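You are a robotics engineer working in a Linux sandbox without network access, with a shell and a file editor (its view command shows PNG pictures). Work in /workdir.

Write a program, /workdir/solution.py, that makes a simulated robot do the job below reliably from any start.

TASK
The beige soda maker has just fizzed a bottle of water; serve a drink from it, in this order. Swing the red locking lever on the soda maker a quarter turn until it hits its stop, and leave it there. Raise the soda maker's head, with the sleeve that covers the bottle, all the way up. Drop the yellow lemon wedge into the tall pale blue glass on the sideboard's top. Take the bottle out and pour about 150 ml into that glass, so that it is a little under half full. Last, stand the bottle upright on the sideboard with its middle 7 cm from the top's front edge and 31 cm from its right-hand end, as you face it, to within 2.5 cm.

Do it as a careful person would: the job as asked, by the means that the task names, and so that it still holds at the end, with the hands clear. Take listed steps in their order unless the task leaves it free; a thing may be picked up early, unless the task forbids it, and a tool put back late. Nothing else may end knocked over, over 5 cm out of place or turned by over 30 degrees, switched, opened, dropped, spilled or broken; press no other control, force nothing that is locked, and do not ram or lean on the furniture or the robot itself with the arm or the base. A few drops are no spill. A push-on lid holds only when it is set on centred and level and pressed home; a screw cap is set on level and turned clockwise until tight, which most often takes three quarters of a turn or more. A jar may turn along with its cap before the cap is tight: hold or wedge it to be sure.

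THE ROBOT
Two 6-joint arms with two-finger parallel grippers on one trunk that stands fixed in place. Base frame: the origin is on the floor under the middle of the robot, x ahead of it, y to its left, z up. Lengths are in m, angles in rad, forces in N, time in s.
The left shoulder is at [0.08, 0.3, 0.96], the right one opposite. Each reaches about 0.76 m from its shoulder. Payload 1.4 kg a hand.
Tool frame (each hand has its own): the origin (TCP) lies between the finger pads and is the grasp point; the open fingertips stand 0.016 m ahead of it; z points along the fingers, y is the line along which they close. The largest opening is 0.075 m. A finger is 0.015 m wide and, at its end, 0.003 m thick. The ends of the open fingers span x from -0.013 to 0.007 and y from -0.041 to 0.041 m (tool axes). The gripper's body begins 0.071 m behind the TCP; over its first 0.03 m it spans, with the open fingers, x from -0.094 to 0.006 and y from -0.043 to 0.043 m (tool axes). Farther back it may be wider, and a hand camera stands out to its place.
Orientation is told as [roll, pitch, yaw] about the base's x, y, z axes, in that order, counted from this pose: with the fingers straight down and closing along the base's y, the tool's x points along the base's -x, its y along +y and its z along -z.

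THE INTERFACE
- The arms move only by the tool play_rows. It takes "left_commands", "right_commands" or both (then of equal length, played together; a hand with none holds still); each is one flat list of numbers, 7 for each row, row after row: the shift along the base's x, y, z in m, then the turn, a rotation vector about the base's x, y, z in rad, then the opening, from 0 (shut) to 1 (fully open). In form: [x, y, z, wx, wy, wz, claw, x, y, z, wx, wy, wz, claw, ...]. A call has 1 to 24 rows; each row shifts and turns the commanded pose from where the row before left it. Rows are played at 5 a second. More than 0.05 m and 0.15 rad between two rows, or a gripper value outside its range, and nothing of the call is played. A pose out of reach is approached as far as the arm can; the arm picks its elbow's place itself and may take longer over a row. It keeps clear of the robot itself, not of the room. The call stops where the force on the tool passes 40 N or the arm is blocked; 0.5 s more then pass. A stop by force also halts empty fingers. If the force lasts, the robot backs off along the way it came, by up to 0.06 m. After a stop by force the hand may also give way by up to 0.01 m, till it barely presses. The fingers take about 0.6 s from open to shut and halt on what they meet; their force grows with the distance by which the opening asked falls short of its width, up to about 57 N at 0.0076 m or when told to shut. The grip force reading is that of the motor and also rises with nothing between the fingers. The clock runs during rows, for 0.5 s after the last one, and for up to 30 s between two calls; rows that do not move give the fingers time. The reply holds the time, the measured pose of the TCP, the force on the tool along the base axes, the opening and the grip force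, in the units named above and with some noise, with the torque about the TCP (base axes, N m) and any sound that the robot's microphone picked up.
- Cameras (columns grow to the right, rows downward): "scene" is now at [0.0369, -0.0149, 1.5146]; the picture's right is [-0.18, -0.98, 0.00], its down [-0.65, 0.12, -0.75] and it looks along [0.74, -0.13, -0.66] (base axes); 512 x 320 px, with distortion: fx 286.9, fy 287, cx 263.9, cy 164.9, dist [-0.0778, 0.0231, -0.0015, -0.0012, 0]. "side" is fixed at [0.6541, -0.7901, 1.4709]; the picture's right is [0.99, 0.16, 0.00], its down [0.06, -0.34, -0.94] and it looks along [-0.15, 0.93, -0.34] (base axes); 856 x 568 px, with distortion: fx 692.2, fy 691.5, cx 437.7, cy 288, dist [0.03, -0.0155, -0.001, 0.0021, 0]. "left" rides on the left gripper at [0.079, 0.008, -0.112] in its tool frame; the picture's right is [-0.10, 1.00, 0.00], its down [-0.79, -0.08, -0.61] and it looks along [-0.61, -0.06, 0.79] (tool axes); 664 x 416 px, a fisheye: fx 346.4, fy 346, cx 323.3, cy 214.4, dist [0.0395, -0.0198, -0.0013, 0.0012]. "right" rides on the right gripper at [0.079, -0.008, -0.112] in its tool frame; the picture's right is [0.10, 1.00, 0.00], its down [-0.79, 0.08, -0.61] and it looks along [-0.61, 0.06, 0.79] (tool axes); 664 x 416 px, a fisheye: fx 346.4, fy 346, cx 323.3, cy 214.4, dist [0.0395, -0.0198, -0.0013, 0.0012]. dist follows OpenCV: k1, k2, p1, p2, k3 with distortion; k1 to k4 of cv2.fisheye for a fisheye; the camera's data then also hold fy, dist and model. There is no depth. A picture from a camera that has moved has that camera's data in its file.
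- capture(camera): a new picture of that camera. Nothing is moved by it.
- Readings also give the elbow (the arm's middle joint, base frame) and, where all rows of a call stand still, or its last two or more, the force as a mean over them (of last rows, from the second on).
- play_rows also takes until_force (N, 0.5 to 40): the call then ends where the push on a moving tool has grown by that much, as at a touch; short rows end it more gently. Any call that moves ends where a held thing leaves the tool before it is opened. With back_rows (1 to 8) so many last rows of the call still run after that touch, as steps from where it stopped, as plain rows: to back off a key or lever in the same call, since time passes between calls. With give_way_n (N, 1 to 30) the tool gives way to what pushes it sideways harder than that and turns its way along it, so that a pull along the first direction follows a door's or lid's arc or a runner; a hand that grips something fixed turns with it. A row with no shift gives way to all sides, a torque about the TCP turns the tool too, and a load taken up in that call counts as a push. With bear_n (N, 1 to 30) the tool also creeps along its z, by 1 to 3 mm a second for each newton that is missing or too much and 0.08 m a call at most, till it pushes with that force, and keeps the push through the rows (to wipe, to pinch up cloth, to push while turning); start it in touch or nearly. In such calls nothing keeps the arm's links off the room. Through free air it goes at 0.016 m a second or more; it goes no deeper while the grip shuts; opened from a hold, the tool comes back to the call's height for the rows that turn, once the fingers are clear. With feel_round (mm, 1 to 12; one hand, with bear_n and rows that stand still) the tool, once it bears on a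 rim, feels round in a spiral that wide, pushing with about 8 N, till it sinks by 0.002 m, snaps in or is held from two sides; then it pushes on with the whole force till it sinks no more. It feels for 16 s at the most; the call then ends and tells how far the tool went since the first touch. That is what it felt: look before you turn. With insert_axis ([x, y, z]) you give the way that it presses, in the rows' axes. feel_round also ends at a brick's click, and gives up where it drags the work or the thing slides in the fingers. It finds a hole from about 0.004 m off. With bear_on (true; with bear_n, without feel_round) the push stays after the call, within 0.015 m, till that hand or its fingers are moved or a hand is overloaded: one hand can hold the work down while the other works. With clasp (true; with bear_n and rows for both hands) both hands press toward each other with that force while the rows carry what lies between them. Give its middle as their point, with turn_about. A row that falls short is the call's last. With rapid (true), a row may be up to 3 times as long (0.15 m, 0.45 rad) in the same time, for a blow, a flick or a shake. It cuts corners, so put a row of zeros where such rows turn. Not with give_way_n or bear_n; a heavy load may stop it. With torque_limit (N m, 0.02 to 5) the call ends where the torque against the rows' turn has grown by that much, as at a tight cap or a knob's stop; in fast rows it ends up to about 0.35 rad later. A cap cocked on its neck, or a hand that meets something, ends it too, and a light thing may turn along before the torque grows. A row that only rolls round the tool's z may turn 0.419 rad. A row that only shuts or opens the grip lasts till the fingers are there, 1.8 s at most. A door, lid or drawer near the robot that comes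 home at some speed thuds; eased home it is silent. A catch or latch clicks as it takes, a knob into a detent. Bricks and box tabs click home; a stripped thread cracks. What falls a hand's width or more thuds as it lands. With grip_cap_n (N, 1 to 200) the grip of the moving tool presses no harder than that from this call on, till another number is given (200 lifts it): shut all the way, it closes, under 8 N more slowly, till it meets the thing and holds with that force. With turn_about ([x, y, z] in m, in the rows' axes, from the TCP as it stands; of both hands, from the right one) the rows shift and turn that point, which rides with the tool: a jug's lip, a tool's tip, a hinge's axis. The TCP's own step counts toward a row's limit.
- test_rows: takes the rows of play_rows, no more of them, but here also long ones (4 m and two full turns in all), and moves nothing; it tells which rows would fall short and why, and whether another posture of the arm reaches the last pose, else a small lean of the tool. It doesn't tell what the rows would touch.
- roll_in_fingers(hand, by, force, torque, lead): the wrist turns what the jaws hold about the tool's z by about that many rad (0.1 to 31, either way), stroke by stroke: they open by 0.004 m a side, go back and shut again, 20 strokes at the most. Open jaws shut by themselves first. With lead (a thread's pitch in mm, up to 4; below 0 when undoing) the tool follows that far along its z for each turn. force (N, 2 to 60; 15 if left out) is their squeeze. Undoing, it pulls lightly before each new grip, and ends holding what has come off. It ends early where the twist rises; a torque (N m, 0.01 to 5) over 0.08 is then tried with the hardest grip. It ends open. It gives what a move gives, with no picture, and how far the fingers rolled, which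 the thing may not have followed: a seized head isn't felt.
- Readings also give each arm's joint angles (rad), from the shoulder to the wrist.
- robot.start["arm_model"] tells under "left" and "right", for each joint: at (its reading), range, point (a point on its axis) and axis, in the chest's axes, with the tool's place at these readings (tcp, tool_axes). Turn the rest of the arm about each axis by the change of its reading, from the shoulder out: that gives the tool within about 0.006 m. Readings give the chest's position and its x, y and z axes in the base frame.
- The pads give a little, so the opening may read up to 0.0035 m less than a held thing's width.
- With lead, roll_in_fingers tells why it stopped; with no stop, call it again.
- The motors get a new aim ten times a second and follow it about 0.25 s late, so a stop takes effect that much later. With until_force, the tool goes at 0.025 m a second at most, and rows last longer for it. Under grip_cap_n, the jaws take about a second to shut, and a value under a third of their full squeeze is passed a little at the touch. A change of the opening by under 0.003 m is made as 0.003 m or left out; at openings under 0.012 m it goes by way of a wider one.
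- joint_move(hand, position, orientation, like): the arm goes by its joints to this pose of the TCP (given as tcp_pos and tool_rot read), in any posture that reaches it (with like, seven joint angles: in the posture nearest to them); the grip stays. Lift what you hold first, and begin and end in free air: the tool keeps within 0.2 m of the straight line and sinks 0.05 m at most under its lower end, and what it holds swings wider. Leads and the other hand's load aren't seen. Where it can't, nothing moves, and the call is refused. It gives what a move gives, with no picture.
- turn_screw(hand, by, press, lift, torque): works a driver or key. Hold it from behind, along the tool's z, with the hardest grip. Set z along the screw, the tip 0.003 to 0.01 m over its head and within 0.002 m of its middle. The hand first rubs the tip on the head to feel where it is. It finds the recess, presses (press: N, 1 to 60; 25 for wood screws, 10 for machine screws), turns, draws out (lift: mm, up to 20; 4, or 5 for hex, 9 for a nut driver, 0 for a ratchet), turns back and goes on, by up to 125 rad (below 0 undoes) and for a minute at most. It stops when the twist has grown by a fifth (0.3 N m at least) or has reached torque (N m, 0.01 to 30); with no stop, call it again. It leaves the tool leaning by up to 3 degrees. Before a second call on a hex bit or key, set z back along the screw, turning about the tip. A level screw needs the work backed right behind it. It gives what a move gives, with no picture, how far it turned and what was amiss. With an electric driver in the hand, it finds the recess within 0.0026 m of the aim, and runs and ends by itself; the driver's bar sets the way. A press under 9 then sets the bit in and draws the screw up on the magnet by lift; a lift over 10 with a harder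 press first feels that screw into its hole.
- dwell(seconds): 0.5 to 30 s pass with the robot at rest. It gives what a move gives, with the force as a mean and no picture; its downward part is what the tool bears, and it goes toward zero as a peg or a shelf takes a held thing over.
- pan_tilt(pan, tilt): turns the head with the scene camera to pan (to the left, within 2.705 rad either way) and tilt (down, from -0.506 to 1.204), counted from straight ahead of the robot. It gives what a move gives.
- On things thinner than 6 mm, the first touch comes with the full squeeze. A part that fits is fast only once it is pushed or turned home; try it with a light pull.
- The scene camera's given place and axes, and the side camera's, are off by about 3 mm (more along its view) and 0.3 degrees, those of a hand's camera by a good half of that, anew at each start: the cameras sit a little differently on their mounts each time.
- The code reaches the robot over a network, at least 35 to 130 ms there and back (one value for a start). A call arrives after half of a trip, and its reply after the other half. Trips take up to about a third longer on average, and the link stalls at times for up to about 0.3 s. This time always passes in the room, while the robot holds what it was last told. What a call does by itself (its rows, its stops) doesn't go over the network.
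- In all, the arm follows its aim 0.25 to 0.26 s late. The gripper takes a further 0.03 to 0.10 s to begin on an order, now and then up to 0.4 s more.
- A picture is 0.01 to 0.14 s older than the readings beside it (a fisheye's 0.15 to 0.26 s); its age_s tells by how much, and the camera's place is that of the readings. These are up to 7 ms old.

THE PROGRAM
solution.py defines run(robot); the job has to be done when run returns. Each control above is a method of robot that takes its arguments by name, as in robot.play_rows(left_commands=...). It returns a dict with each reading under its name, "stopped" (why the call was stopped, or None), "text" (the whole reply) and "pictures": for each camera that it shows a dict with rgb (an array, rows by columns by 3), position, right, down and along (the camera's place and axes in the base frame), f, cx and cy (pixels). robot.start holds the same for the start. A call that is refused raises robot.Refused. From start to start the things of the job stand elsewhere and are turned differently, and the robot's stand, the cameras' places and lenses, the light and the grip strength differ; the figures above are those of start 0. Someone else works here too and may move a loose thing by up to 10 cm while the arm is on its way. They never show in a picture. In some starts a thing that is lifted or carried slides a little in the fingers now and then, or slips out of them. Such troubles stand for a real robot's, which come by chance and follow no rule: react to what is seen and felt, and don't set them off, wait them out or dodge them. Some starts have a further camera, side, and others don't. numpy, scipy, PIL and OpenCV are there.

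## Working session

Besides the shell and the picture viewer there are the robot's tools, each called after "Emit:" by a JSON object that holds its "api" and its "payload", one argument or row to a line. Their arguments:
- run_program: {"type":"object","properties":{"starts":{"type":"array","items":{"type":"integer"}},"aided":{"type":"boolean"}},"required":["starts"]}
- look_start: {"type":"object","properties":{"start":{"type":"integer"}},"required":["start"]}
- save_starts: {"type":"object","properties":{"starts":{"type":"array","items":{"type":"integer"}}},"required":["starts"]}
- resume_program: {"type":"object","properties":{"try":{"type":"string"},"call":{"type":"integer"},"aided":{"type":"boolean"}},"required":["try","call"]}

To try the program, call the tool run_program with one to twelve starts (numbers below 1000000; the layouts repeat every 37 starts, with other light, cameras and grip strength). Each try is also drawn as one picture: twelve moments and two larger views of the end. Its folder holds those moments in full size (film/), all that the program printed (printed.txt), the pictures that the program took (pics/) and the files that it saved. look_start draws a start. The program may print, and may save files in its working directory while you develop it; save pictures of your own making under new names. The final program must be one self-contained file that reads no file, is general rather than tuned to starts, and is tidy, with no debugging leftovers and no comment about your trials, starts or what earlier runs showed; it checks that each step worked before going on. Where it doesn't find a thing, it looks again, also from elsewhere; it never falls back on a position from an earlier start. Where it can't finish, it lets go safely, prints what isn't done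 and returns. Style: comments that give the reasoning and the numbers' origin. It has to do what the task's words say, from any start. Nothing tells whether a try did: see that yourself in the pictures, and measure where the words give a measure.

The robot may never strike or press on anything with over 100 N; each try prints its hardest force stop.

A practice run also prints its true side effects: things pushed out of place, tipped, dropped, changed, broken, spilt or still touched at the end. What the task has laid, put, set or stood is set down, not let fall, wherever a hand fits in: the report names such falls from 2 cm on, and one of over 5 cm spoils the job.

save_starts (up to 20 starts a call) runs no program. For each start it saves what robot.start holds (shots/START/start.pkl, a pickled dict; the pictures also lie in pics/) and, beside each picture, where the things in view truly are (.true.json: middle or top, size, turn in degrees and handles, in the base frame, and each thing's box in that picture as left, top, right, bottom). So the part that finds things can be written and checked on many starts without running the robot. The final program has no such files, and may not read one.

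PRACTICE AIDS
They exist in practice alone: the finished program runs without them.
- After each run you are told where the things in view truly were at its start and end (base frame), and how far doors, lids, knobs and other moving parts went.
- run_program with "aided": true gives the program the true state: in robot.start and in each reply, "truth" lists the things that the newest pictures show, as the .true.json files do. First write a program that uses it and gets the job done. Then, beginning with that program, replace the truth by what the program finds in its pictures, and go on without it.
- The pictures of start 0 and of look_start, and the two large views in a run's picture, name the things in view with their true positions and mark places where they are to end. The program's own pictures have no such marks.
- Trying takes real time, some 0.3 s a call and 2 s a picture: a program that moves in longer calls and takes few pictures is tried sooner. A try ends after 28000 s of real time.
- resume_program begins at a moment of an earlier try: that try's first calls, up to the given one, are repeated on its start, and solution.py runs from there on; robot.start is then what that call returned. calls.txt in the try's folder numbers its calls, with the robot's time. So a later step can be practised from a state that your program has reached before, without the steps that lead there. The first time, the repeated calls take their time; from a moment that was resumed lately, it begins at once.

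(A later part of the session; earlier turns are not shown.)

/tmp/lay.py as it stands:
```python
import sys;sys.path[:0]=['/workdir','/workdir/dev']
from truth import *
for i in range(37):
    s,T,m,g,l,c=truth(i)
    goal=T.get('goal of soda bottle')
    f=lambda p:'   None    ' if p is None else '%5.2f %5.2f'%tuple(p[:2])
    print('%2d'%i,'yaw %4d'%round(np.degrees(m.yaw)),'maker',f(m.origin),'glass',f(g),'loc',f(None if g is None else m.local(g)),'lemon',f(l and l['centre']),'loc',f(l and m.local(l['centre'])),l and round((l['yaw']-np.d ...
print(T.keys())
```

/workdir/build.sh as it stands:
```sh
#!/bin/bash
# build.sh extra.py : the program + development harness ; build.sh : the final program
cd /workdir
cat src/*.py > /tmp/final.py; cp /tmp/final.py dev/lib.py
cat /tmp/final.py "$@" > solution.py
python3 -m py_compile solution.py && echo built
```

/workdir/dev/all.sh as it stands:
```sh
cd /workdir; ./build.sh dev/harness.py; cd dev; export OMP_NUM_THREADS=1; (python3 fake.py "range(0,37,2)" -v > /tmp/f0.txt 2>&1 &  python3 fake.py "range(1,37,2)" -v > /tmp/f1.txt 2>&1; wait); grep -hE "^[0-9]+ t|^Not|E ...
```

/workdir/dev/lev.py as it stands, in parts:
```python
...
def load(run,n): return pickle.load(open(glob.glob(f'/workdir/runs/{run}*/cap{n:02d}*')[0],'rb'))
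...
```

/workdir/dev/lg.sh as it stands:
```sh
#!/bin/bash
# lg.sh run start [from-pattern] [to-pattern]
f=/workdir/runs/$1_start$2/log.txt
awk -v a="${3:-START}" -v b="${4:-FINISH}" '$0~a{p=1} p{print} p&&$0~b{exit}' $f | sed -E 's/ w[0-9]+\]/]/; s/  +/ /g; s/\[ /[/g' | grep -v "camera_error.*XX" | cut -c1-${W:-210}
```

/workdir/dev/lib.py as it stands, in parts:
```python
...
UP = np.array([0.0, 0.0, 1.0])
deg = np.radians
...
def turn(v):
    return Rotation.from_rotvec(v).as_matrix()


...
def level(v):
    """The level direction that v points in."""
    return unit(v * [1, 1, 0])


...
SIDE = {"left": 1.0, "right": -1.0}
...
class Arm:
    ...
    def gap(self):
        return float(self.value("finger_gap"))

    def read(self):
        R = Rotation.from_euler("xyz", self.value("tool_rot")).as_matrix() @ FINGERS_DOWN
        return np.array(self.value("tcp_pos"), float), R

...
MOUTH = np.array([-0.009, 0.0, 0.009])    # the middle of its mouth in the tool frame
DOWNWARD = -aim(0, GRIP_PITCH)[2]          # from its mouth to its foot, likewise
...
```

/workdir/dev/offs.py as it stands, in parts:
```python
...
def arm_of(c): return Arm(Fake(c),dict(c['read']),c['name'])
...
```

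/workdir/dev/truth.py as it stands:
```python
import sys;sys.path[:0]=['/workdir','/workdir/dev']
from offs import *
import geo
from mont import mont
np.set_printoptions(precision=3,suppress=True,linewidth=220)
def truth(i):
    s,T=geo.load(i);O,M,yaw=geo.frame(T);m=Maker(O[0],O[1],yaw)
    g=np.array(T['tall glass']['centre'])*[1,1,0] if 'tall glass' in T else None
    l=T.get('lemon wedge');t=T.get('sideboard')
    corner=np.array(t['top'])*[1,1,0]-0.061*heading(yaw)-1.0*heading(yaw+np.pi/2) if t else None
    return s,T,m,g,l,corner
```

Emit:
{"api": "run_program", "payload": {
  "starts": [11,23]
}}

```text
start 11: the program ran to its end; ended at 51 s after 47 calls; force stops 0; side effects: none; picture: runs/038_start11/film.png
truly, at the start (base frame, m): soda maker catch middle [0.742, 0.067, 1.176], turned to 0.0 degrees (shut 0.0, open 90.0); soda maker head middle [0.693, 0.12, 1.132], slid to 0.135 (shut 0.0, open 0.138); lemon wedge middle [0.481, 0.21, 0.867], turned -44.0 degrees; tall glass middle [0.648, -0.136, 0.925], turned -67.0 degrees; soda bottle middle [0.692, 0.12, 0.989], turned 180.0 degrees; sideboard top [0.511, 0.81, 0.86], turned -180.0 degrees; linen cupboard drawer middle [0.624, 0.15, 0.733], slid to 0.0 (shut 0.0, open 0.304); filter spigot middle [0.68, 0.38, 1.044], turned to 0.0 degrees (shut 0.0, open 60.0); water filter middle [0.77, 0.38, 0.99], turned -90.0 degrees; fizz button middle [0.697, 0.12, 1.159], slid to -0.0 (shut 0.0, open 0.003); dispenser knob middle [0.606, 0.67, 1.026], turned to 0.0 degrees (shut 0.0, open 360.0)
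truly, at the end (base frame, m): soda maker catch middle [0.742, 0.067, 1.176], turned to 0.0 degrees (shut 0.0, open 90.0); soda maker head middle [0.693, 0.12, 1.132], slid to 0.135 (shut 0.0, open 0.138); lemon wedge middle [0.481, 0.21, 0.867], turned -44.0 degrees; tall glass middle [0.648, -0.136, 0.925], turned -67.0 degrees; soda bottle middle [0.692, 0.12, 0.989], turned 180.0 degrees; sideboard top [0.511, 0.81, 0.86], turned -180.0 degrees; fizz button middle [0.697, 0.12, 1.159], slid to -0.0 (shut 0.0, open 0.003); soda maker middle [0.737, 0.12, 1.08], turned -90.0 degrees; filter spigot middle [0.68, 0.38, 1.044], turned to 0.0 degrees (shut 0.0, open 60.0); linen cupboard drawer middle [0.624, 0.15, 0.733], slid to 0.0 (shut 0.0, open 0.304); lid middle [0.85, -0.1, 0.868], turned -180.0 degrees
truly, parts that move: soda maker catch turns from 0 (shut) to 90 (open) degrees: 0 at the start, 0 to 0 on the way, 0 at the end; soda maker head slides from 0 (shut) to 138 (open) mm: 135 at the start, 135 to 135 on the way, 135 at the end; linen cupboard drawer slides from 0 (shut) to 304 (open) mm: 0 at the start, 0 to 0 on the way, 0 at the end; filter spigot turns from 0 (shut) to 60 (open) degrees: 0 at the start, 0 to 0 on the way, 0 at the end; fizz button slides from 0 (shut) to 3 (open) mm: -0 at the start, -0 to -0 on the way, -0 at the end; dispenser knob turns from 0 (shut) to 360 (open) degrees: 0 at the start, 0 to 0 on the way, 0 at the end
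 w164

start 23: the program ran to its end; ended at 116 s after 89 calls; force stops 0; side effects: none; picture: runs/038_start23/film.png
truly, at the start (base frame, m): soda maker catch middle [0.706, -0.026, 1.176], turned to 0.0 degrees (shut 0.0, open 90.0); soda maker head middle [0.657, 0.027, 1.132], slid to 0.135 (shut 0.0, open 0.138); lemon wedge middle [0.568, 0.121, 0.867], turned -161.0 degrees; tall glass middle [0.622, -0.183, 0.925], turned 136.0 degrees; soda bottle middle [0.656, 0.027, 0.989], turned 180.0 degrees; sideboard top [0.511, 0.76, 0.86], turned -180.0 degrees; filter spigot middle [0.644, 0.287, 1.044], turned to 0.0 degrees (shut 0.0, open 60.0); linen cupboard drawer middle [0.624, 0.1, 0.733], slid to 0.0 (shut 0.0, open 0.304); water filter middle [0.734, 0.287, 0.99], turned -90.0 degrees; dispenser knob middle [0.606, 0.62, 1.026], turned to 0.0 degrees (shut 0.0, open 360.0); filter reservoir middle [0.756, 0.287, 1.145], turned -90.0 degrees; cereal dispenser middle [0.676, 0.62, 1.035], turned -90.0 degrees
truly, at the end (base frame, m): soda maker catch middle [0.706, -0.026, 1.176], turned to 0.0 degrees (shut 0.0, open 90.0); soda maker head middle [0.657, 0.027, 1.132], slid to 0.135 (shut 0.0, open 0.138); lemon wedge middle [0.568, 0.121, 0.867], turned -161.0 degrees; tall glass middle [0.622, -0.183, 0.925], turned 136.0 degrees; soda bottle middle [0.656, 0.027, 0.989], turned 180.0 degrees; sideboard top [0.511, 0.76, 0.86], turned -180.0 degrees; fizz button middle [0.661, 0.027, 1.159], slid to -0.0 (shut 0.0, open 0.003); soda maker middle [0.701, 0.027, 1.08], turned -90.0 degrees; dispenser knob middle [0.606, 0.62, 1.026], turned to 0.0 degrees (shut 0.0, open 360.0); lid middle [0.85, -0.15, 0.868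], turned -180.0 degrees; filter spigot middle [0.644, 0.287, 1.044], turned to 0.0 degrees (shut 0.0, open 60.0); filter reservoir middle [0.756, 0.287, 1.145], turned -90.0 degrees; linen cupboard drawer middle [0.624, 0.1, 0.733], slid to 0.0 (shut 0.0, open 0.304); cereal dispenser middle [0.676, 0.62, 1.035], turned -90.0 degrees; water filter middle [0.734, 0.287, 0.99], turned -90.0 degrees
truly, parts that move: soda maker catch turns from 0 (shut) to 90 (open) degrees: 0 at the start, 0 to 0 on the way, 0 at the end; soda maker head slides from 0 (shut) to 138 (open) mm: 135 at the start, 135 to 135 on the way, 135 at the end; filter spigot turns from 0 (shut) to 60 (open) degrees: 0 at the start, 0 to 0 on the way, 0 at the end; linen cupboard drawer slides from 0 (shut) to 304 (open) mm: 0 at the start, 0 to 0 on the way, 0 at the end; dispenser knob turns from 0 (shut) to 360 (open) degrees: 0 at the start, 0 to 0 on the way, 0 at the end; fizz button slides from 0 (shut) to 3 (open) mm: -0 at the start, -0 to -0 on the way, -0 at the end
 w353
```

```bash
cd /workdir; for s in 11 23; do grep -h DATA runs/038_start$s/log.txt | sed 's/.*DATA//'; grep camera_error runs/038_start$s/log.txt | sed -n '3p;20p' | cut -c1-100; done
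```

```text
 l 1.3 True read bend 1.313 spare 107.7 true 117.7 across 12.5 tip -4.8 true bend 1.38
 l 0.8 True read bend 0.793 spare 40.0 true 48.3 across 10.6 tip -4.3 true bend 0.87
 l 0.6 True read bend 0.608 spare 23.4 true 31.4 across 10.2 tip -4.0 true bend 0.70
 l 0.45 True read bend 0.453 spare 13.1 true 21.5 across 9.1 tip -4.1 true bend 0.58
 l 0.35 True read bend 0.346 spare 7.4 true 16.5 across 8.6 tip -4.1 true bend 0.51
 l 0.27 True read bend 0.257 spare 4.5 true 14.3 across 8.7 tip -4.0 true bend 0.47
 l 0.2 True read bend 0.161 spare 1.6 true 13.0 across 8.0 tip -4.0 true bend 0.45
 l 0.13 True read bend 0.100 spare 0.6 true 13.1 across 8.1 tip -4.0 true bend 0.45
 l 0.06 True read bend 0.072 spare 0.7 true 7.0 across 9.5 tip -3.5 true bend 0.33
 l 0.02 True read bend 0.071 spare 0.5 true 7.0 across 9.6 tip -3.5 true bend 0.33
 l 0.2 True read bend 0.240 spare 3.5 true 14.4 across 9.0 tip -3.9 true bend 0.47
 l 0.35 True read bend 0.394 spare 9.7 true 18.0 across 8.8 tip -4.0 true bend 0.53
 l 0.6 True read bend 0.610 spare 23.6 true 31.1 across 9.5 tip -4.0 true bend 0.70
[11 12s w46]     camera_error score 0.72 n 509 shift [0 0 0] turn [0. 0. 0.]
[37 40s w131]     camera_error score 0.75 n 431 shift [0 0 0] turn [-0. -0. -0.]
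 l 1.3 True read bend 1.289 spare 103.8 true 116.5 across 15.7 tip -3.9 true bend 1.37
 l 0.8 True read bend 0.802 spare 40.4 true 52.4 across 11.6 tip -4.0 true bend 0.91
 l 0.6 True read bend 0.601 spare 22.9 true 34.5 across 12.1 tip -3.7 true bend 0.74
 l 0.45 True read bend 0.434 spare 12.0 true 25.3 across 10.7 tip -3.8 true bend 0.63
 l 0.35 True read bend 0.334 spare 7.2 true 22.1 across 9.9 tip -3.9 true bend 0.59
 l 0.27 True read bend 0.263 spare 4.5 true 20.9 across 9.8 tip -3.8 true bend 0.57
 l 0.2 True read bend 0.184 spare 2.1 true 20.1 across 10.0 tip -3.7 true bend 0.56
 l 0.13 True read bend 0.128 spare 0.8 true 21.2 across 10.2 tip -3.8 true bend 0.58
 l 0.06 True read bend 0.095 spare 0.6 true 20.7 across 10.0 tip -3.7 true bend 0.57
 l 0.02 True read bend 0.095 spare 0.7 true 21.4 across 10.0 tip -3.8 true bend 0.58
 l 0.2 True read bend 0.189 spare 2.2 true 21.8 across 10.1 tip -3.8 true bend 0.58
 l 0.35 True read bend 0.352 spare 7.5 true 23.2 across 10.3 tip -4.0 true bend 0.60
 l 0.6 True read bend 0.603 spare 23.4 true 34.9 across 11.4 tip -3.6 true bend 0.74
 r 1.3 True read bend 1.296 spare 104.4 true 91.9 across -13.8 tip 4.2 true bend 1.21
 r 0.8 True read bend 0.816 spare 42.4 true 32.1 across -13.7 tip 3.7 true bend 0.71
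 r 0.6 True read bend 0.605 spare 23.3 true 14.4 across -12.9 tip 3.4 true bend 0.47
 r 0.45 True read bend 0.470 spare 13.7 true 4.0 across -12.3 tip 3.6 true bend 0.25
 r 0.35 True read bend 0.373 spare 8.9 true 0.2 across -12.2 tip 3.6 true bend 0.06
 r 0.27 True read bend 0.291 spare 5.4 true -1.4 across -11.4 tip 3.6 true bend 0.00
 r 0.2 True read bend 0.219 spare 3.1 true -1.1 across -11.9 tip 3.5 true bend 0.00
 r 0.13 True read bend 0.170 spare 1.5 true -0.4 across -11.5 tip 3.6 true bend 0.00
 r 0.06 True read bend 0.134 spare 0.9 true 3.2 across -12.9 tip 3.2 true bend 0.22
 r 0.02 True read bend 0.134 spare 1.0 true 3.4 across -8.5 tip 2.4 true bend 0.23
 r 0.2 True read bend 0.191 spare 2.1 true 0.1 across -13.4 tip 3.4 true bend 0.03
 r 0.35 True read bend 0.341 spare 7.3 true 0.6 across -13.0 tip 3.5 true bend 0.09
 r 0.6 True read bend 0.603 spare 23.1 true 14.0 across -14.0 tip 3.6 true bend 0.47
[11 12s w47]     camera_error score 0.66 n 507 shift [0 0 0] turn [ 0.  -0.1  0. ]
[37 42s w133]     camera_error score 0.67 n 422 shift [0 0 0] turn [ 0.  -0.1 -0. ]
```

```bash
cd /workdir; : > dev/extra.py; cat dev/fake.py dev/fake_patch.py /tmp/sumf.py
```

```text
# development only: kinematic stand-in, finders fed by the truth
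import sys,time,pickle,traceback,json,glob
sys.path[:0]=['/workdir','/workdir/dev']
import numpy as np, geo
import importlib.util
spec=importlib.util.spec_from_file_location('S','/tmp/final.py');S=importlib.util.module_from_spec(spec);spec.loader.exec_module(S)
np.set_printoptions(precision=3,suppress=True,linewidth=220)
LAY=pickle.load(open('/workdir/dev/layouts.pkl','rb'))
STEPS=('park','stand_off','close_in','swing_lever','squeeze_head','lift_head','face_maker','pick_lemon','drop_lemon','take_bottle','tilt_to','pour','stand_bottle','pass_lemon_on')
class Robot:
    class Refused(Exception): pass
    def __init__(s,i):
        s.start=pickle.load(open(f'/workdir/shots/{i}/start.pkl','rb'));s.t=0;s.calls=0;s.pics=0;s.L=dict(LAY[i%37]);s.track=[];s.step='';s.log=[]
        s.state={k:v for k,v in s.start.items() if k!='pictures'}
    def reply(s):
        s.calls+=1;s.t+=0.12
        for a in s.work.arms:
            p,R=a.goal;k=a.side
            s.state[k+'_tcp_pos']=list(p);s.state[k+'_tool_rot']=list(S.Rotation.from_matrix(R@S.FINGERS_DOWN).as_euler('xyz'))
            g=a.opening*S.FULL_GAP
            if a.opening==0: g={'squeeze_head':0.042,'pick_lemon':0.013,'take_bottle':0.034}.get(s.inside(('squeeze_head','pick_lemon','take_bottle')),s.state[k+'_finger_gap'] if len(a.load) else 0)
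            if a.opening==0 and s.inside(('pick_lemon',)): g=s.work.tried[-1].width
            s.state[k+'_finger_gap']=g
            s.track.append((s.t,k,p,R,g,len(a.load)))
        s.state.update(time_s=s.t,stopped=None,text='heard: click' if s.inside(('lift_head',)) else '')
        return dict(s.state)
    def inside(s,names):
        f=sys._getframe()
        while f:
            if f.f_code.co_name in names: return f.f_code.co_name
            f=f.f_back
    def play_rows(s,left_commands=None,right_commands=None,**kw):
        c=np.array(left_commands or right_commands).reshape(-1,7)
        assert len(c)<=24 and np.linalg.norm(c[:,:3],axis=1).max()<=0.05 and np.linalg.norm(c[:,3:6],axis=1).max()<=0.15
        k='left' if left_commands else 'right';p,Rm=s.told[k];P=[]
        for row in c: p=p+row[:3];Rm=S.turn(row[3:6])@Rm;P.append((p,Rm))
        s.told[k]=(p,Rm);s.check(k,P)
        s.t+=0.2*len(c)+0.5;return s.reply()
    def check(s,k,P):
        Q,sp=S.joints_for(k,P)
        if sp.min()<0.004: s.bad.append(f"reach {sp.min()*1000:.0f} {s.inside(STEPS)}");s.log.append(f'      REACH {k} {sp.min():.4f} {s.inside(STEPS)} {Q[sp.argmin()]}')
    def joint_move(s,hand,**kw):
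        s.told[hand]=next(a for a in s.work.arms if a.side==hand).told;s.check(hand,[s.told[hand]]);s.t+=1.2;return s.reply()
    def dwell(s,seconds): s.t+=seconds;return s.reply()
    def pan_tilt(s,**kw): s.t+=1;return s.reply()
    def capture(s,camera):
        s.pics+=1;s.t+=0.5
        return {'pictures':{camera:s.start['pictures'].get(camera,s.start['pictures']['scene'])}}
W=S.Workplace
init=W.__init__
def init2(w,robot): init(w,robot);robot.work=w;robot.told={a.side:a.told for a in w.arms};global R;R=robot
W.__init__=init2
exec(open('/workdir/dev/fake_patch.py').read())
def timed(name):
    f=getattr(S,name)
    def g(*a,**k):
        t=time.process_time();top=not R.inside_plan;R.inside_plan=True
        try: r=f(*a,**k)
        finally:
            if top: R.inside_plan=False
        if top:
            dt=time.process_time()-t;R.cpu[name]=R.cpu.get(name,0)+dt;R.t+=dt
            if name!='find_way': R.log.append(f"   {name} "+(f"{r.arm.side[0]} c{r.cost:.2f} room {r.room*1000:.0f} spare {r.spare*1000:.0f} "+describe(r) if r else 'NONE'))
            elif r is None: R.log.append('   find_way NONE '+str([np.round(S.stance_of(a[0].side,[x])[0],2) for x in a[1:3]]))
        return r
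    setattr(S,name,g)
def describe(r):
    p,Rm=r.poses[0];z=Rm[:,2];st=S.stance_of(r.arm.side,[r.poses[0]])[0]
    return f"az {np.degrees(S.azimuth(z)):.0f} pitch {np.degrees(np.arcsin(z[2])):.0f} wyaw {np.degrees(st[4]):.0f} roll {np.degrees(st[5]):.0f} gap {r.gap:.3f} "+' '.join(f"{k}={np.round(getattr(r,k),3)}" for k in('force','margin','width','hand') if hasattr(r,k))+(f" end {np.degrees(r.angles[-1]):.0f}" if hasattr(r,'angles') else '')
for n in dir(S):
    if n.startswith('plan_') or n=='find_way': timed(n)
per=W.persist
def persist(w,attempt,times):
    def at(w):
        try: r=attempt(w)
        except S.Trouble as e: R.log.append(f"{attempt.__name__} TROUBLE {e}");R.bad.append(str(e));raise
        R.log.append(f"{attempt.__name__} {r} t={R.t:.0f}");R.seq.append(f"{attempt.__name__[:5]}:{R.t:.0f}");return r
    per(w,at,times)
W.persist=persist
if __name__=='__main__':
    verbose='-v' in sys.argv
    for i in eval(sys.argv[1]):
        r=Robot(i);r.cpu={};r.inside_plan=False;r.bad=[];r.seq=[]
        try: S.run(r)
        except Exception: traceback.print_exc()
        print(i,f"t {r.t:.0f} calls {r.calls} pics {r.pics} cpu {sum(r.cpu.values()):.0f}",' '.join(r.seq),set(r.bad) or '',flush=True)
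        if verbose: print('\n'.join(r.log));print({k:round(v,1) for k,v in r.cpu.items()})
        pickle.dump((r.track,r.log),open(f'/tmp/track{i}.pkl','wb'))
S.find_maker=lambda v:(S.Maker(*R.L['maker']),np.zeros(6))
S.find_top=lambda v,m:S.Frame(*R.L['top'])
S.bottle_holds=lambda v,f:400.
S.find_glass=lambda v,s:R.L['glass']
S.find_lemon=lambda v,ok:R.L['lemon'] and S.Frame(*R.L['lemon'])
S.find_again=lambda v,so,foot,w:foot
W.locate_maker=lambda w:w.picture()
def fix(w,arm,off=None,solids=None): R.t+=1;return arm.look()
W.fix=fix
def measure(w,arm,name,off=None): R.t+=1.5;arm.look();return 0.01
W.measure=measure
S.touch_down=lambda arm,pose:(arm.follow([pose],0.05,rest=1),pose)[1]
lg=S.let_go_of_lemon
def let_go(arm,gap):
    p,Rm=arm.pose()
    R.L['lemon']=None if p[2]>0.95 else (*(p+Rm@S.PINCH)[:2],S.azimuth(Rm@(arm.load[-1,:3]-arm.load[0,:3])))
    lg(arm,gap)
S.let_go_of_lemon=let_go
S.seek=lambda *a,**k:S.Fit(np.zeros(6),np.ones(100))
def water_in(v,g):
    R.w=getattr(R,'w',0)+18
    return R.w if R.w>60 else None
S.water_in=water_in
import pickle,sys
for pat in sys.argv[1:]:
    print('==',pat)
    for i in range(37):
        _,log=pickle.load(open(f'/tmp/track{i}.pkl','rb'))
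        print('%2d'%i,' || '.join(l.strip()[len(pat)+1:] for l in log if l.strip().startswith(pat)))
```

```bash
cd /workdir; time bash dev/all.sh > /tmp/all.txt; cat /tmp/f0.txt /tmp/f1.txt | python3 -c "
import sys,re
rows={};cur=[]
for l in sys.stdin:
    m=re.search(r'plan_(\w+) (\w) c\S+ room (-?\d+) spare (-?\d+)',l)
    if m: cur.append(f'{m[1][:4]} {m[2]}{m[4]:>3}')
    m=re.match(r'(\d+) t',l)
    if m: rows[int(m[1])]=cur;cur=[]
for k in sorted(rows): print('%2d'%k,' | '.join(rows[k]))
"; python3 /tmp/lay.py | cut -c1-75 | head -37
```

```text
 0 
 1 leve l 26 | sque l 36 | lift l 49 | pick l 74 | drop l123 | take l 71 | pour l 46 | stan l 60
 2 leve r  7 | sque r 21 | lift l 49 | pick l107 | drop l 37 | take r 36 | pour r 31 | stan r 68
 3 leve r 72 | sque l 49 | lift l 49 | pick l 28 | drop l 85 | take l 75 | pour l 46 | stan l 54
 4 leve l 18 | sque l 21 | lift l 49 | pick l108 | drop l 42 | take l 72 | pour l 66 | stan l 60
 5 leve l 17 | sque l 19 | lift l 49 | pick l110 | drop l 45 | take l 72 | pour l 66 | stan l 60
 6 leve r 42 | sque r 49 | lift l 43 | pick l112 | drop l 58 | take r 82 | pour r 46 | stan r 68
 7 leve r 29 | sque r 48 | lift l 49 | pick l 62 | drop l 49 | take r 68 | pour r 46 | stan r 62
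 8 leve r 22 | sque r 39 | lift l 49 | pick r 34 | drop r 54 | take r 57 | pour r 43 | stan r 80
 9 leve r 80 | sque l 49 | lift l 49 | pick l 43 | drop l 56 | take l 77 | pour l 53 | stan l 60
10 leve r 49 | sque r 49 | lift l 56 | pick l 17 | drop l 60 | take r 82 | pour r 56 | stan r 76
11 leve l 18 | sque l 21 | lift l 49 | pick l 40 | drop l 93 | take l 72 | pour l 40 | stan l 60
12 leve r 49 | sque r 49 | lift r 41 | pick l 13 | drop l 58 | take r 80 | pour r 33 | stan r 64
13 leve l  9 | leve l  8 | sque l 31 | lift l 49 | pick l103 | drop l 55 | take l 78 | pass l 71 | take r 60 | pour r 46 | stan r 73
14 leve r 49 | sque r 49 | lift l 42 | pick l 28 | drop l 66 | take r 72 | pour r 46 | stan r 69
15 leve l 17 | leve l 22 | sque l 31 | lift l 49 | pick l 77 | drop l127 | take l 78 | pour l 46 | stan l 64
16 leve r 24 | sque r 38 | lift r 57 | pick r 71 | drop r 46 | take r 76 | pour r 46 | stan r 69
17 leve r 19 | sque r 36 | lift l 49 | pick l 94 | drop l 53 | take r 54 | pour r 56 | stan r 80
18 leve r 40 | sque r 49 | lift l 45 | pick l104 | drop l 48 | take r 82 | pour r 46 | stan r 67
19 leve r 30 | sque r 49 | lift r 47 | pick r 27 | drop r 46 | take r 78 | pour r 46 | stan r 64
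20 leve l 21 | sque l 26 | lift l 49 | pick l104 | drop l 43 | take l 72 | pour l 56 | stan l 60
21 leve r  8 | sque r 22 | lift l 49 | pick l 63 | drop l 98 | take l 73 | pour l 63 | stan l 60
22 leve r 94 | sque r 49 | lift r 49 | pick r 38 | drop r 96 | take r 67 | pour r 46 | stan r 28
23 leve r 49 | sque r 49 | lift l 56 | pick l 19 | drop l 89 | take l 82 | pour l 46 | stan l 54
24 leve r 33 | sque r 49 | lift l 44 | pick l113 | drop l 42 | take l 79 | pour l 46 | stan l 60
25 leve r 41 | sque r 49 | lift l 44 | pick l 55 | drop l 46 | take r 82 | pour r 46 | stan r 68
26 leve r 76 | sque l 49 | lift l 49 | pick l 43 | drop l111 | take l 73 | pour l 46 | stan l 54
27 leve r 86 | sque r 49 | lift r 54 | pick l 19 | drop l104 | take l 24 | pour l 46 | stan l 60
28 leve l 20 | sque l 25 | lift l 49 | pick l 66 | drop l 23 | take r 22 | pour r 23 | stan r 67
29 leve l 16 | leve l 21 | sque l 31 | lift l 49 | pick l 53 | drop l113 | take l 78 | pour l 46 | stan l 60
30 leve r 14 | sque r 31 | lift l 49 | pick l101 | drop l 67 | take r 47 | pour r 46 | stan r 64
31 leve r 20 | sque r 38 | lift l 49 | pick l 90 | drop l 57 | take r 55 | pour r 46 | stan r 63
32 leve r 27 | sque r 49 | lift r 44 | pick l 61 | drop l 83 | take r 79 | pour r 46 | stan r 68
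33 leve r 11 | sque r 27 | lift l 49 | pick l 98 | drop l129 | take l 73 | pour l 46 | stan l 62
34 leve r 28 | sque r 47 | lift l 49 | pick r 47 | drop r107 | take r 67 | pour r 46 | stan r 61
35 leve r 49 | sque r 49 | lift l 56 | pick l 14 | drop l 36 | take l 78 | pour l 46 | stan l 54
36 leve r 61 | sque l 49 | lift l 40 | pick l 28 | drop l106 | take l 80 | pour l 46 | stan l 54
 0 yaw    0 maker  0.66  0.12 glass  0.71 -0.08 loc  0.05 -0.20 lemon  0.49
 1 yaw  -45 maker  0.64  0.03 glass  0.45  0.06 loc -0.15 -0.11 lemon  0.65
 2 yaw    0 maker  0.66  0.14 glass  0.54 -0.05 loc -0.11 -0.19 lemon  0.53
 3 yaw    0 maker  0.66  0.14 glass  0.53 -0.10 loc -0.12 -0.23 lemon  0.51
 4 yaw    0 maker  0.66  0.02 glass  0.59 -0.11 loc -0.06 -0.13 lemon  0.48
 5 yaw    0 maker  0.66  0.06 glass  0.55 -0.10 loc -0.11 -0.16 lemon  0.53
 6 yaw    0 maker  0.66  0.08 glass  0.68 -0.10 loc  0.02 -0.18 lemon  0.47
 7 yaw  -45 maker  0.64 -0.01 glass  0.51 -0.18 loc  0.04 -0.22 lemon  0.61
 8 yaw  -45 maker  0.67 -0.01 glass  0.62 -0.16 loc  0.07 -0.14 lemon  0.70
 9 yaw    0 maker  0.66  0.14 glass  0.62 -0.04 loc -0.04 -0.18 lemon  0.49
10 yaw  -45 maker  0.72 -0.20 glass  0.41 -0.27 loc -0.17 -0.27 lemon  0.72
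11 yaw    0 maker  0.69  0.12 glass  0.65 -0.14 loc -0.04 -0.26 lemon  0.48
12 yaw  -45 maker  0.69 -0.03 glass  0.59 -0.18 loc  0.04 -0.18 lemon  0.68
13 yaw    0 maker  0.71  0.17 glass  0.54 -0.04 loc -0.17 -0.21 lemon  0.53
14 yaw    0 maker  0.71 -0.07 glass  0.67 -0.20 loc -0.04 -0.13 lemon  0.58
15 yaw    0 maker  0.66  0.09 glass  0.66 -0.12 loc  0.01 -0.21 lemon  0.54
16 yaw    0 maker  0.66  0.03 glass  0.63 -0.17 loc -0.02 -0.20 lemon  0.53
17 yaw    0 maker  0.66 -0.02 glass  0.67 -0.22 loc  0.02 -0.20 lemon  0.52
18 yaw    0 maker  0.66  0.15 glass  0.50 -0.12 loc -0.16 -0.27 lemon  0.51
19 yaw    0 maker  0.66  0.12 glass  0.58 -0.09 loc -0.08 -0.21 lemon  0.56
20 yaw  -45 maker  0.59 -0.49 glass  0.46 -0.58 loc -0.03 -0.15 lemon  0.62
21 yaw  -45 maker  0.67 -0.00 glass  0.44  0.01 loc -0.18 -0.15 lemon  0.70
22 yaw    0 maker  0.66  0.01 glass  0.51 -0.09 loc -0.15 -0.10 lemon  0.56
23 yaw    0 maker  0.66  0.03 glass  0.62 -0.18 loc -0.03 -0.21 lemon  0.57
24 yaw  -45 maker  0.63  0.04 glass  0.49  0.00 loc -0.07 -0.12 lemon  0.55
25 yaw  -45 maker  0.66 -0.14 glass  0.36 -0.23 loc -0.15 -0.28 lemon  0.64
26 yaw    0 maker  0.66  0.15 glass  0.72 -0.08 loc  0.07 -0.23 lemon  0.54
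27 yaw    0 maker  0.71  0.17 glass  0.55 -0.04 loc -0.15 -0.21 lemon  0.52
28 yaw    0 maker  0.66  0.10 glass  0.63 -0.10 loc -0.03 -0.20 lemon  0.56
29 yaw    0 maker  0.66  0.09 glass  0.58 -0.12 loc -0.08 -0.20 lemon  0.51
30 yaw    0 maker  0.66 -0.01 glass  0.51 -0.19 loc -0.15 -0.18 lemon  0.50
31 yaw    0 maker  0.66  0.11 glass  0.48 -0.08 loc -0.18 -0.19 lemon  0.50
32 yaw    0 maker  0.66  0.06 glass  0.58 -0.27 loc -0.08 -0.33 lemon  0.51
33 yaw  -45 maker  0.67 -0.01 glass  0.46 -0.10 loc -0.09 -0.21 lemon  0.71
34 yaw  -45 maker  0.66  0.00 glass  0.44 -0.05 loc -0.12 -0.19 lemon  0.69
35 yaw  -45 maker  0.68 -0.01 glass  0.43 -0.05 loc -0.14 -0.20 lemon  0.58
36 yaw    0 maker  0.66  0.17 glass  0.49 -0.05 loc -0.16 -0.22 lemon  0.54
real	1m21.269s
user	2m31.032s
sys	0m4.059s
```

```bash
cd /workdir/dev; python3 refit.py 036_start1 036_start10 036_start20; cat > t_play.py <<'E'
import sys;sys.path[:0]=['/workdir','/workdir/dev']
from offs import *
import re
rows=[]
for s in sys.argv[1:]:
    R=pickle.load(open(f'/workdir/runs/{s}/refit.pk','rb'))
    Q={'left':{},'right':{}}
    for l in open(f'/workdir/runs/{s}/raw.txt'):
        for k in Q:
            m=re.search(k+r'_joint angles: \[(.*?)\]',l)
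            if m: Q[k][int(l.split()[0])]=np.delete(np.array(m[1].split(','),float),2)
    for k in Q:
        own=[r for r in R if r['side']==k and not r['held']]
        for a,b in zip(own,own[1:]):
            if b['n']!=a['n']+1 or np.linalg.norm(a['read'][0]-b['read'][0])>0.09: continue
            rows.append((s,k,a,b,Q[k]))
def state(Q,call,j,b):
    d=0;last=None
    for c in sorted(Q):
        if c>call: break
        if last is not None: d=np.clip(d+(Q[c][j]-last)/(b/2),-1,1)
        last=Q[c][j]
    return d
for j,name in((0,'swing'),(4,'yaw'),(5,'roll'),(3,'tip')):
  for bl in (0.004,0.008,0.012):
    X=[];Y=[];N=[]
    for s,k,a,b,Q in rows:
        sg={0:-SIDE[k],4:SIDE[k],5:-SIDE[k],3:1}[j]
        X.append(state(Q,b['call'],j,bl)-state(Q,a['call'],j,bl));Y.append(sg*(b['err'][j]-a['err'][j]));N.append((s[9:],k[0],a['n']))
    X,Y=np.array(X),np.array(Y);c=X@Y/(X@X)
    print(name,bl,'half play %.4f'%-c,'rms before %.4f after %.4f'%(Y.std(),np.sqrt(np.mean((Y-c*X)**2))),len(X))
    if bl==0.008 and j in(0,4): print('  ',' '.join(f"{n[0]}{n[1]}{n[2]}:{x:.1f}/{y*1000:.0f}" for n,x,y in zip(N,X,Y)))
E
python3 t_play.py 036_start{0,1,2,10,11,14,20,23}
```

```text
swing 0.004 half play 0.0024 rms before 0.0064 after 0.0052 45
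swing 0.008 half play 0.0022 rms before 0.0064 after 0.0054 45
   0l6:2.0/-7 0l9:2.0/-5 0l14:-2.0/0 0r11:0.0/-3 0r12:-2.0/6 0r31:-0.8/2 1l8:-2.0/6 1l9:2.0/-12 1l11:2.0/-6 1r5:-0.3/-0 1r6:-1.7/4 2l6:2.0/-7 2l9:2.0/-11 2l10:0.0/-4 2l11:-2.0/7 2l12:2.0/-5 2l14:0.0/-2 2l23:0.0/1 2l26:-2.0/4 10l20:-2.0/-0 10r5:-2.0/2 10r6:0.5/2 10r7:1.5/13 10r8:-2.0/-9 10r9:2.0/2 10r11:-0.5/-5 14r5:0.0/-1 14r6:-2.0/7 14r7:2.0/-0 14r9:0.0/2 14r10:-2.0/12 14r11:1.5/-6 14r12:-1.5/5 14r14:-2.0/10 14r26:-1.8/3 20r6:0.0/4 20r15:2.0/-5 23l11:-1.0/-13 23r5:0.0/-3 23r6:-2.0/7 23r7:0.0/-6 23r8:2.0/-9 23r9:-2.0/4 23r20:0.0/10 23r23:0.0/0
swing 0.012 half play 0.0021 rms before 0.0064 after 0.0055 45
yaw 0.004 half play 0.0013 rms before 0.0095 after 0.0093 45
yaw 0.008 half play 0.0013 rms before 0.0095 after 0.0093 45
   0l6:2.0/-9 0l9:2.0/-6 0l14:-2.0/-2 0r11:2.0/-8 0r12:-2.0/3 0r31:-1.5/2 1l8:-2.0/-4 1l9:2.0/-16 1l11:2.0/-4 1r5:-0.2/1 1r6:-1.8/-5 2l6:2.0/-10 2l9:2.0/-20 2l10:0.0/-4 2l11:-0.8/7 2l12:0.8/-3 2l14:0.0/-2 2l23:0.0/4 2l26:-0.5/-4 10l20:0.0/-3 10r5:-1.8/-2 10r6:-0.2/10 10r7:0.0/32 10r8:0.0/-26 10r9:2.0/9 10r11:-1.5/-3 14r5:0.0/-1 14r6:0.0/3 14r7:2.0/13 14r9:2.0/-4 14r10:-2.0/12 14r11:0.0/-2 14r12:0.0/0 14r14:-2.0/7 14r26:-1.8/1 20r6:2.0/7 20r15:2.0/-5 23l11:0.0/-11 23r5:0.0/-7 23r6:0.0/6 23r7:0.0/-5 23r8:2.0/-10 23r9:-2.0/-0 23r20:2.0/15 23r23:-0.8/3
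yaw 0.012 half play 0.0013 rms before 0.0095 after 0.0093 45
roll 0.004 half play 0.0020 rms before 0.0063 after 0.0059 45
roll 0.008 half play 0.0019 rms before 0.0063 after 0.0060 45
roll 0.012 half play 0.0020 rms before 0.0063 after 0.0060 45
tip 0.004 half play -0.0001 rms before 0.0065 after 0.0065 45
tip 0.008 half play -0.0001 rms before 0.0065 after 0.0065 45
tip 0.012 half play -0.0001 rms before 0.0065 after 0.0065 45
```

```bash
cd /workdir; for s in 0 2 14; do W=170 dev/lg.sh 036 $s "BEGIN put_bottle" "END put_bottle" | grep -v camera_error; done; python3 - <<'E'
import pickle,glob
c=pickle.load(open(sorted(glob.glob('/workdir/runs/036_start0/cap*'))[-1],'rb'))
for k in ('soda bottle','goal of soda bottle','tall glass','lemon wedge'): print(c['T'].get(k))
print(c['T'].keys())
E
```

```text
[134 192s] BEGIN put_bottle_down
[134 192s] plan_stand r c0.06 room 29 spare 68 p [519 65 1080] az 39 pitch 8 wyaw 0 roll 0 gap 0.075 
[142 199s] learn r cap 47 moved [3 0 -3] total [1 2 3] [-1.7 -4. 0.1] at [520 66 1107]
[144 201s] trim miss [0 -1 3] [0.2 -0.5 -0.2] lead [1 0 15]
[145 201s] learn r cap 48 moved [0 3 -1] total [0 5 2] [-1.7 -4.2 0.2] at [518 69 1096]
[147 204s] set_gap 0.075 -> 0.0745 F 0.1 miss [-1 0 -1]
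[150 210s] find_again [535 86 860] | lever 90 pivot [704 64] lift 135 wedge [713 -72 876] glass [708 -77 925] bottle [531 86 975]
[150 210s] END put_bottle_down False | lever 90 pivot [704 64] lift 135 wedge [713 -72 876] glass [708 -77 925] bottle [531 86 975]
[121 175s] BEGIN put_bottle_down
[121 175s] plan_stand l c0.04 room 35 spare 56 p [520 73 1080] az -26 pitch 8 wyaw 0 roll -0 gap 0.075 
[126 179s] learn l cap 39 moved [-3 0 7] total [13 -2 -11] [5.3 1. 2. ] at [518 73 1128]
[128 182s] trim miss [-1 0 -2] [-0.2 0.2 -0.3] lead [0 0 8]
[129 182s] learn l cap 40 moved [2 2 0] total [15 0 -10] [5.2 1. 2.1] at [523 74 1102]
[131 186s] set_gap 0.075 -> 0.0746 F 0.0 miss [0 0 -3]
[134 191s] find_again [539 66 860] | lever 90 pivot [704 82] lift 135 wedge [539 -50 876] glass [543 -53 925] bottle [533 66 975]
[134 191s] END put_bottle_down True | lever 90 pivot [704 82] lift 135 wedge [539 -50 876] glass [543 -53 925] bottle [533 66 975]
[133 171s] BEGIN put_bottle_down
[133 171s] plan_stand r c0.02 room 46 spare 58 p [571 12 1080] az 31 pitch 8 wyaw 0 roll -0 gap 0.075 
[142 179s] learn r cap 42 moved [2 -14 3] total [25 -6 -21] [-2.5 4.8 -1.7] at [578 -1 1120]
[144 181s] trim miss [-4 -1 5] [0.7 -0.3 0.6] lead [-1 -1 18]
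[145 181s] learn r cap 43 moved [1 -1 -2] total [27 -6 -23] [-2.9 5.1 -1.9] at [576 12 1093]
[147 186s] set_gap 0.075 -> 0.0746 F 0.1 miss [0 0 -10]
[150 191s] find_again [614 35 860] | lever 90 pivot [758 -126] lift 135 wedge [640 -161 876] glass [636 -160 925] bottle [604 38 975]
[150 191s] END put_bottle_down False | lever 90 pivot [758 -126] lift 135 wedge [640 -161 876] glass [636 -160 925] bottle [604 38 975]
{'name': 'soda bottle', 'centre': [0.526, 0.068, 0.975], 'size': [0.08, 0.08, 0.23], 'yaw': 154.0, 'tilt': 0, 'foot_top_z': [0.86, 1.09]}
None
{'name': 'tall glass', 'centre': [0.708, -0.077, 0.925], 'size': [0.072, 0.07, 0.13], 'yaw': 60.0, 'tilt': 0, 'foot_top_z': [0.86, 0.99]}
{'name': 'lemon wedge', 'centre': [0.713, -0.072, 0.876], 'size': [0.044, 0.014, 0.014], 'yaw': -21.0, 'tilt': 90, 'foot_top_z': [0.869, 0.883]}
dict_keys(['soda maker catch', 'soda maker head', 'lemon wedge', 'tall glass', 'soda bottle', 'sideboard', 'filter spigot', 'linen cupboard drawer', 'water filter', 'dispenser knob', 'fizz button', 'soda maker', 'cereal dispenser', 'filter reservoir', 'lid', 'ice button'])
```

```bash
cd /workdir/dev; cat > t_held.py <<'E'
import sys;sys.path[:0]=['/workdir','/workdir/dev']
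from offs import *
import re
print('expected centre',((MOUTH+0.115*DOWNWARD)*1000).round())
for s in sys.argv[1:]:
    d='/workdir/runs/'+s
    tot={int(m[1]):(np.array(m[2].split(),float)/1000,deg(np.array(m[3].split(),float))) for m in re.finditer(r'learn . cap (\d+) moved \[.*?\] total \[(.*?)\] \[(.*?)\]',open(d+'/log.txt').read())}
    m=re.search(r'find_glass \[(.*?)\] true \[(.*?)\]',open(d+'/log.txt').read());bias=(np.array(m[1].split(),float)-np.array(m[2].split(),float))*[1,1,0]/1000
    k=0
    for f in sorted(glob.glob(d+'/cap*_left_*.pkl')+glob.glob(d+'/cap*_right_*.pkl')):
        c=pickle.load(open(f,'rb'));n=int(re.search(r'cap(\d+)',f)[1])
        a=arm_of(c)
        if n not in tot or not 0.027<a.gap()<0.04: continue
        if c['tag']=='watch_glass':
            k+=1
            if k%4!=1: continue
        p,R=a.read();p,R=p+tot[n][0]-bias,turn(tot[n][1])@R
        b=c['T']['soda bottle'];loc=(np.array(b['centre'])-p)@R
        print(s[9:],n,c['tag'][:5],'centre in tool',(loc*1000).round(),'tilt',b['tilt'],'hand pitch %.1f'%np.degrees(np.arcsin(R[2,2])),'level offset',((np.array(b['centre'])-p)@np.array([level(R[:,2]),np.cross(UP,level(R[:,2])),UP]).T*1000).round(),'gap',a.gap())
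E
python3 t_held.py 036_start{0,2,14,1,10,23}
```

```text
expected centre [105.   0.  -7.]
0 33 fix centre in tool [107.   0.  18.] tilt 67 hand pitch -23.6 level offset [  0. -99. -45.] gap 0.0348
0 34 watch centre in tool [106.  -1.  20.] tilt 80 hand pitch -25.9 level offset [  11. -105.  -22.] gap 0.0351
0 38 watch centre in tool [106.   1.  20.] tilt 84 hand pitch -26.1 level offset [  14. -106.  -16.] gap 0.0351
0 42 watch centre in tool [106.   1.  20.] tilt 87 hand pitch -26.4 level offset [  17. -106.  -11.] gap 0.0351
0 46 watch centre in tool [106.   2.  22.] tilt 80 hand pitch -25.2 level offset [  12. -105.  -25.] gap 0.0351
0 47 fix centre in tool [104.   3.   5.] tilt 2 hand pitch 5.5 level offset [  15.    2. -103.] gap 0.0345
0 48 fix centre in tool [103.   3.   4.] tilt 4 hand pitch 7.6 level offset [  17.    3. -102.] gap 0.0345
2 28 fix centre in tool [102.  -4.  -6.] tilt 73 hand pitch -23.4 level offset [-19. -96. -29.] gap 0.0347
2 29 watch centre in tool [103.  -4.  -5.] tilt 85 hand pitch -24.7 level offset [ -10. -103.   -9.] gap 0.0347
2 33 watch centre in tool [105.  -2.  -5.] tilt 89 hand pitch -25.2 level offset [  -7. -105.   -2.] gap 0.0347
2 37 watch centre in tool [104.  -2.  -5.] tilt 90 hand pitch -24.7 level offset [  -5. -104.    1.] gap 0.0347
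2 39 fix centre in tool [108.   0.  -3.] tilt 1 hand pitch 6.3 level offset [   9.   -2. -108.] gap 0.0347
2 40 fix centre in tool [110.  -0.  -3.] tilt 3 hand pitch 8.2 level offset [  12.    0. -109.] gap 0.0347
14 28 fix centre in tool [106.   1.  21.] tilt 66 hand pitch -24.1 level offset [  2. -97. -47.] gap 0.0349
14 29 watch centre in tool [104.   3.  32.] tilt 76 hand pitch -23.4 level offset [  21. -103.  -30.] gap 0.0347
14 33 watch centre in tool [105.   2.  33.] tilt 80 hand pitch -24.9 level offset [  26. -104.  -24.] gap 0.0347
14 37 watch centre in tool [105.   3.  33.] tilt 83 hand pitch -25.2 level offset [  27. -105.  -19.] gap 0.0347
14 41 watch centre in tool [105.   3.  32.] tilt 76 hand pitch -23.9 level offset [  21. -103.  -31.] gap 0.0347
14 42 fix centre in tool [118.   1.  10.] tilt 7 hand pitch 5.8 level offset [  22.   -0. -116.] gap 0.0347
14 43 fix centre in tool [117.   1.   7.] tilt 8 hand pitch 6.8 level offset [  21.   -0. -115.] gap 0.0346
14 47 fix centre in tool [103.  -9.  -6.] tilt 6 hand pitch 3.5 level offset [  -0.  -13. -102.] gap 0.0349
14 48 fix centre in tool [102.  -7.  -6.] tilt 1 hand pitch 7.5 level offset [   7.   -8. -102.] gap 0.0349
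1 25 fix centre in tool [105.  -1.  12.] tilt 67 hand pitch -22.9 level offset [ -6. -96. -45.] gap 0.0345
1 26 watch centre in tool [107.   0.  14.] tilt 80 hand pitch -23.6 level offset [   6. -105.  -21.] gap 0.0345
1 30 watch centre in tool [108.  -0.  13.] tilt 84 hand pitch -24.6 level offset [   8. -108.  -13.] gap 0.0345
1 34 watch centre in tool [107.   3.  15.] tilt 87 hand pitch -25.7 level offset [  11. -107.  -11.] gap 0.0345
1 38 watch centre in tool [107.   0.  13.] tilt 80 hand pitch -21.6 level offset [   6. -106.  -19.] gap 0.0345
1 42 watch centre in tool [107.  -0.  19.] tilt 89 hand pitch -24.1 level offset [  19. -107.   -4.] gap 0.0345
1 46 watch centre in tool [109.   2.  16.] tilt 84 hand pitch -22.0 level offset [  12. -109.  -14.] gap 0.0345
1 47 fix centre in tool [106.  -2.  19.] tilt 14 hand pitch 8.5 level offset [  34.   -4. -102.] gap 0.0345
1 48 fix centre in tool [106.  -2.  18.] tilt 14 hand pitch 8.4 level offset [  33.   -2. -102.] gap 0.0345
10 25 fix centre in tool [104.   0.  11.] tilt 69 hand pitch -24.2 level offset [ -7.  95. -42.] gap 0.0348
10 26 watch centre in tool [105.  -1.  12.] tilt 81 hand pitch -23.9 level offset [  3. 103. -21.] gap 0.0346
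10 30 watch centre in tool [105.  -0.  12.] tilt 85 hand pitch -24.7 level offset [  8. 104. -12.] gap 0.0346
10 34 watch centre in tool [105.  -0.  11.] tilt 89 hand pitch -24.4 level offset [ 10. 105.  -5.] gap 0.0346
10 38 watch centre in tool [105.  -1.  10.] tilt 91 hand pitch -24.8 level offset [ 10. 105.  -1.] gap 0.0346
10 40 fix centre in tool [107.   1.   9.] tilt 12 hand pitch 8.5 level offset [  24.   -5. -104.] gap 0.0346
10 41 fix centre in tool [102.   0.   8.] tilt 10 hand pitch 7.1 level offset [  20.    0. -100.] gap 0.0346
10 45 fix centre in tool [103.  -2.  -6.] tilt 2 hand pitch 6.3 level offset [   6.   -5. -103.] gap 0.0348
10 46 fix centre in tool [103.  -3.  -6.] tilt 1 hand pitch 7.1 level offset [   7.   -4. -103.] gap 0.0348
23 25 fix centre in tool [97. -2. 52.] tilt 60 hand pitch -24.1 level offset [ 31.  89. -58.] gap 0.035
23 26 watch centre in tool [96. -1. 54.] tilt 71 hand pitch -25.1 level offset [ 41.  94. -40.] gap 0.035
23 30 watch centre in tool [97. -5. 55.] tilt 74 hand pitch -25.8 level offset [ 43.  96. -37.] gap 0.035
23 34 watch centre in tool [98. -3. 53.] tilt 77 hand pitch -26.6 level offset [ 44.  98. -30.] gap 0.035
23 38 watch centre in tool [97. -3. 54.] tilt 72 hand pitch -24.4 level offset [ 41.  96. -40.] gap 0.035
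23 39 fix centre in tool [108.  -5.  23.] tilt 15 hand pitch 6.2 level offset [  35.   -6. -104.] gap 0.0346
23 40 fix centre in tool [107.  -5.  24.] tilt 17 hand pitch 8.1 level offset [  39.   -5. -103.] gap 0.0346
```

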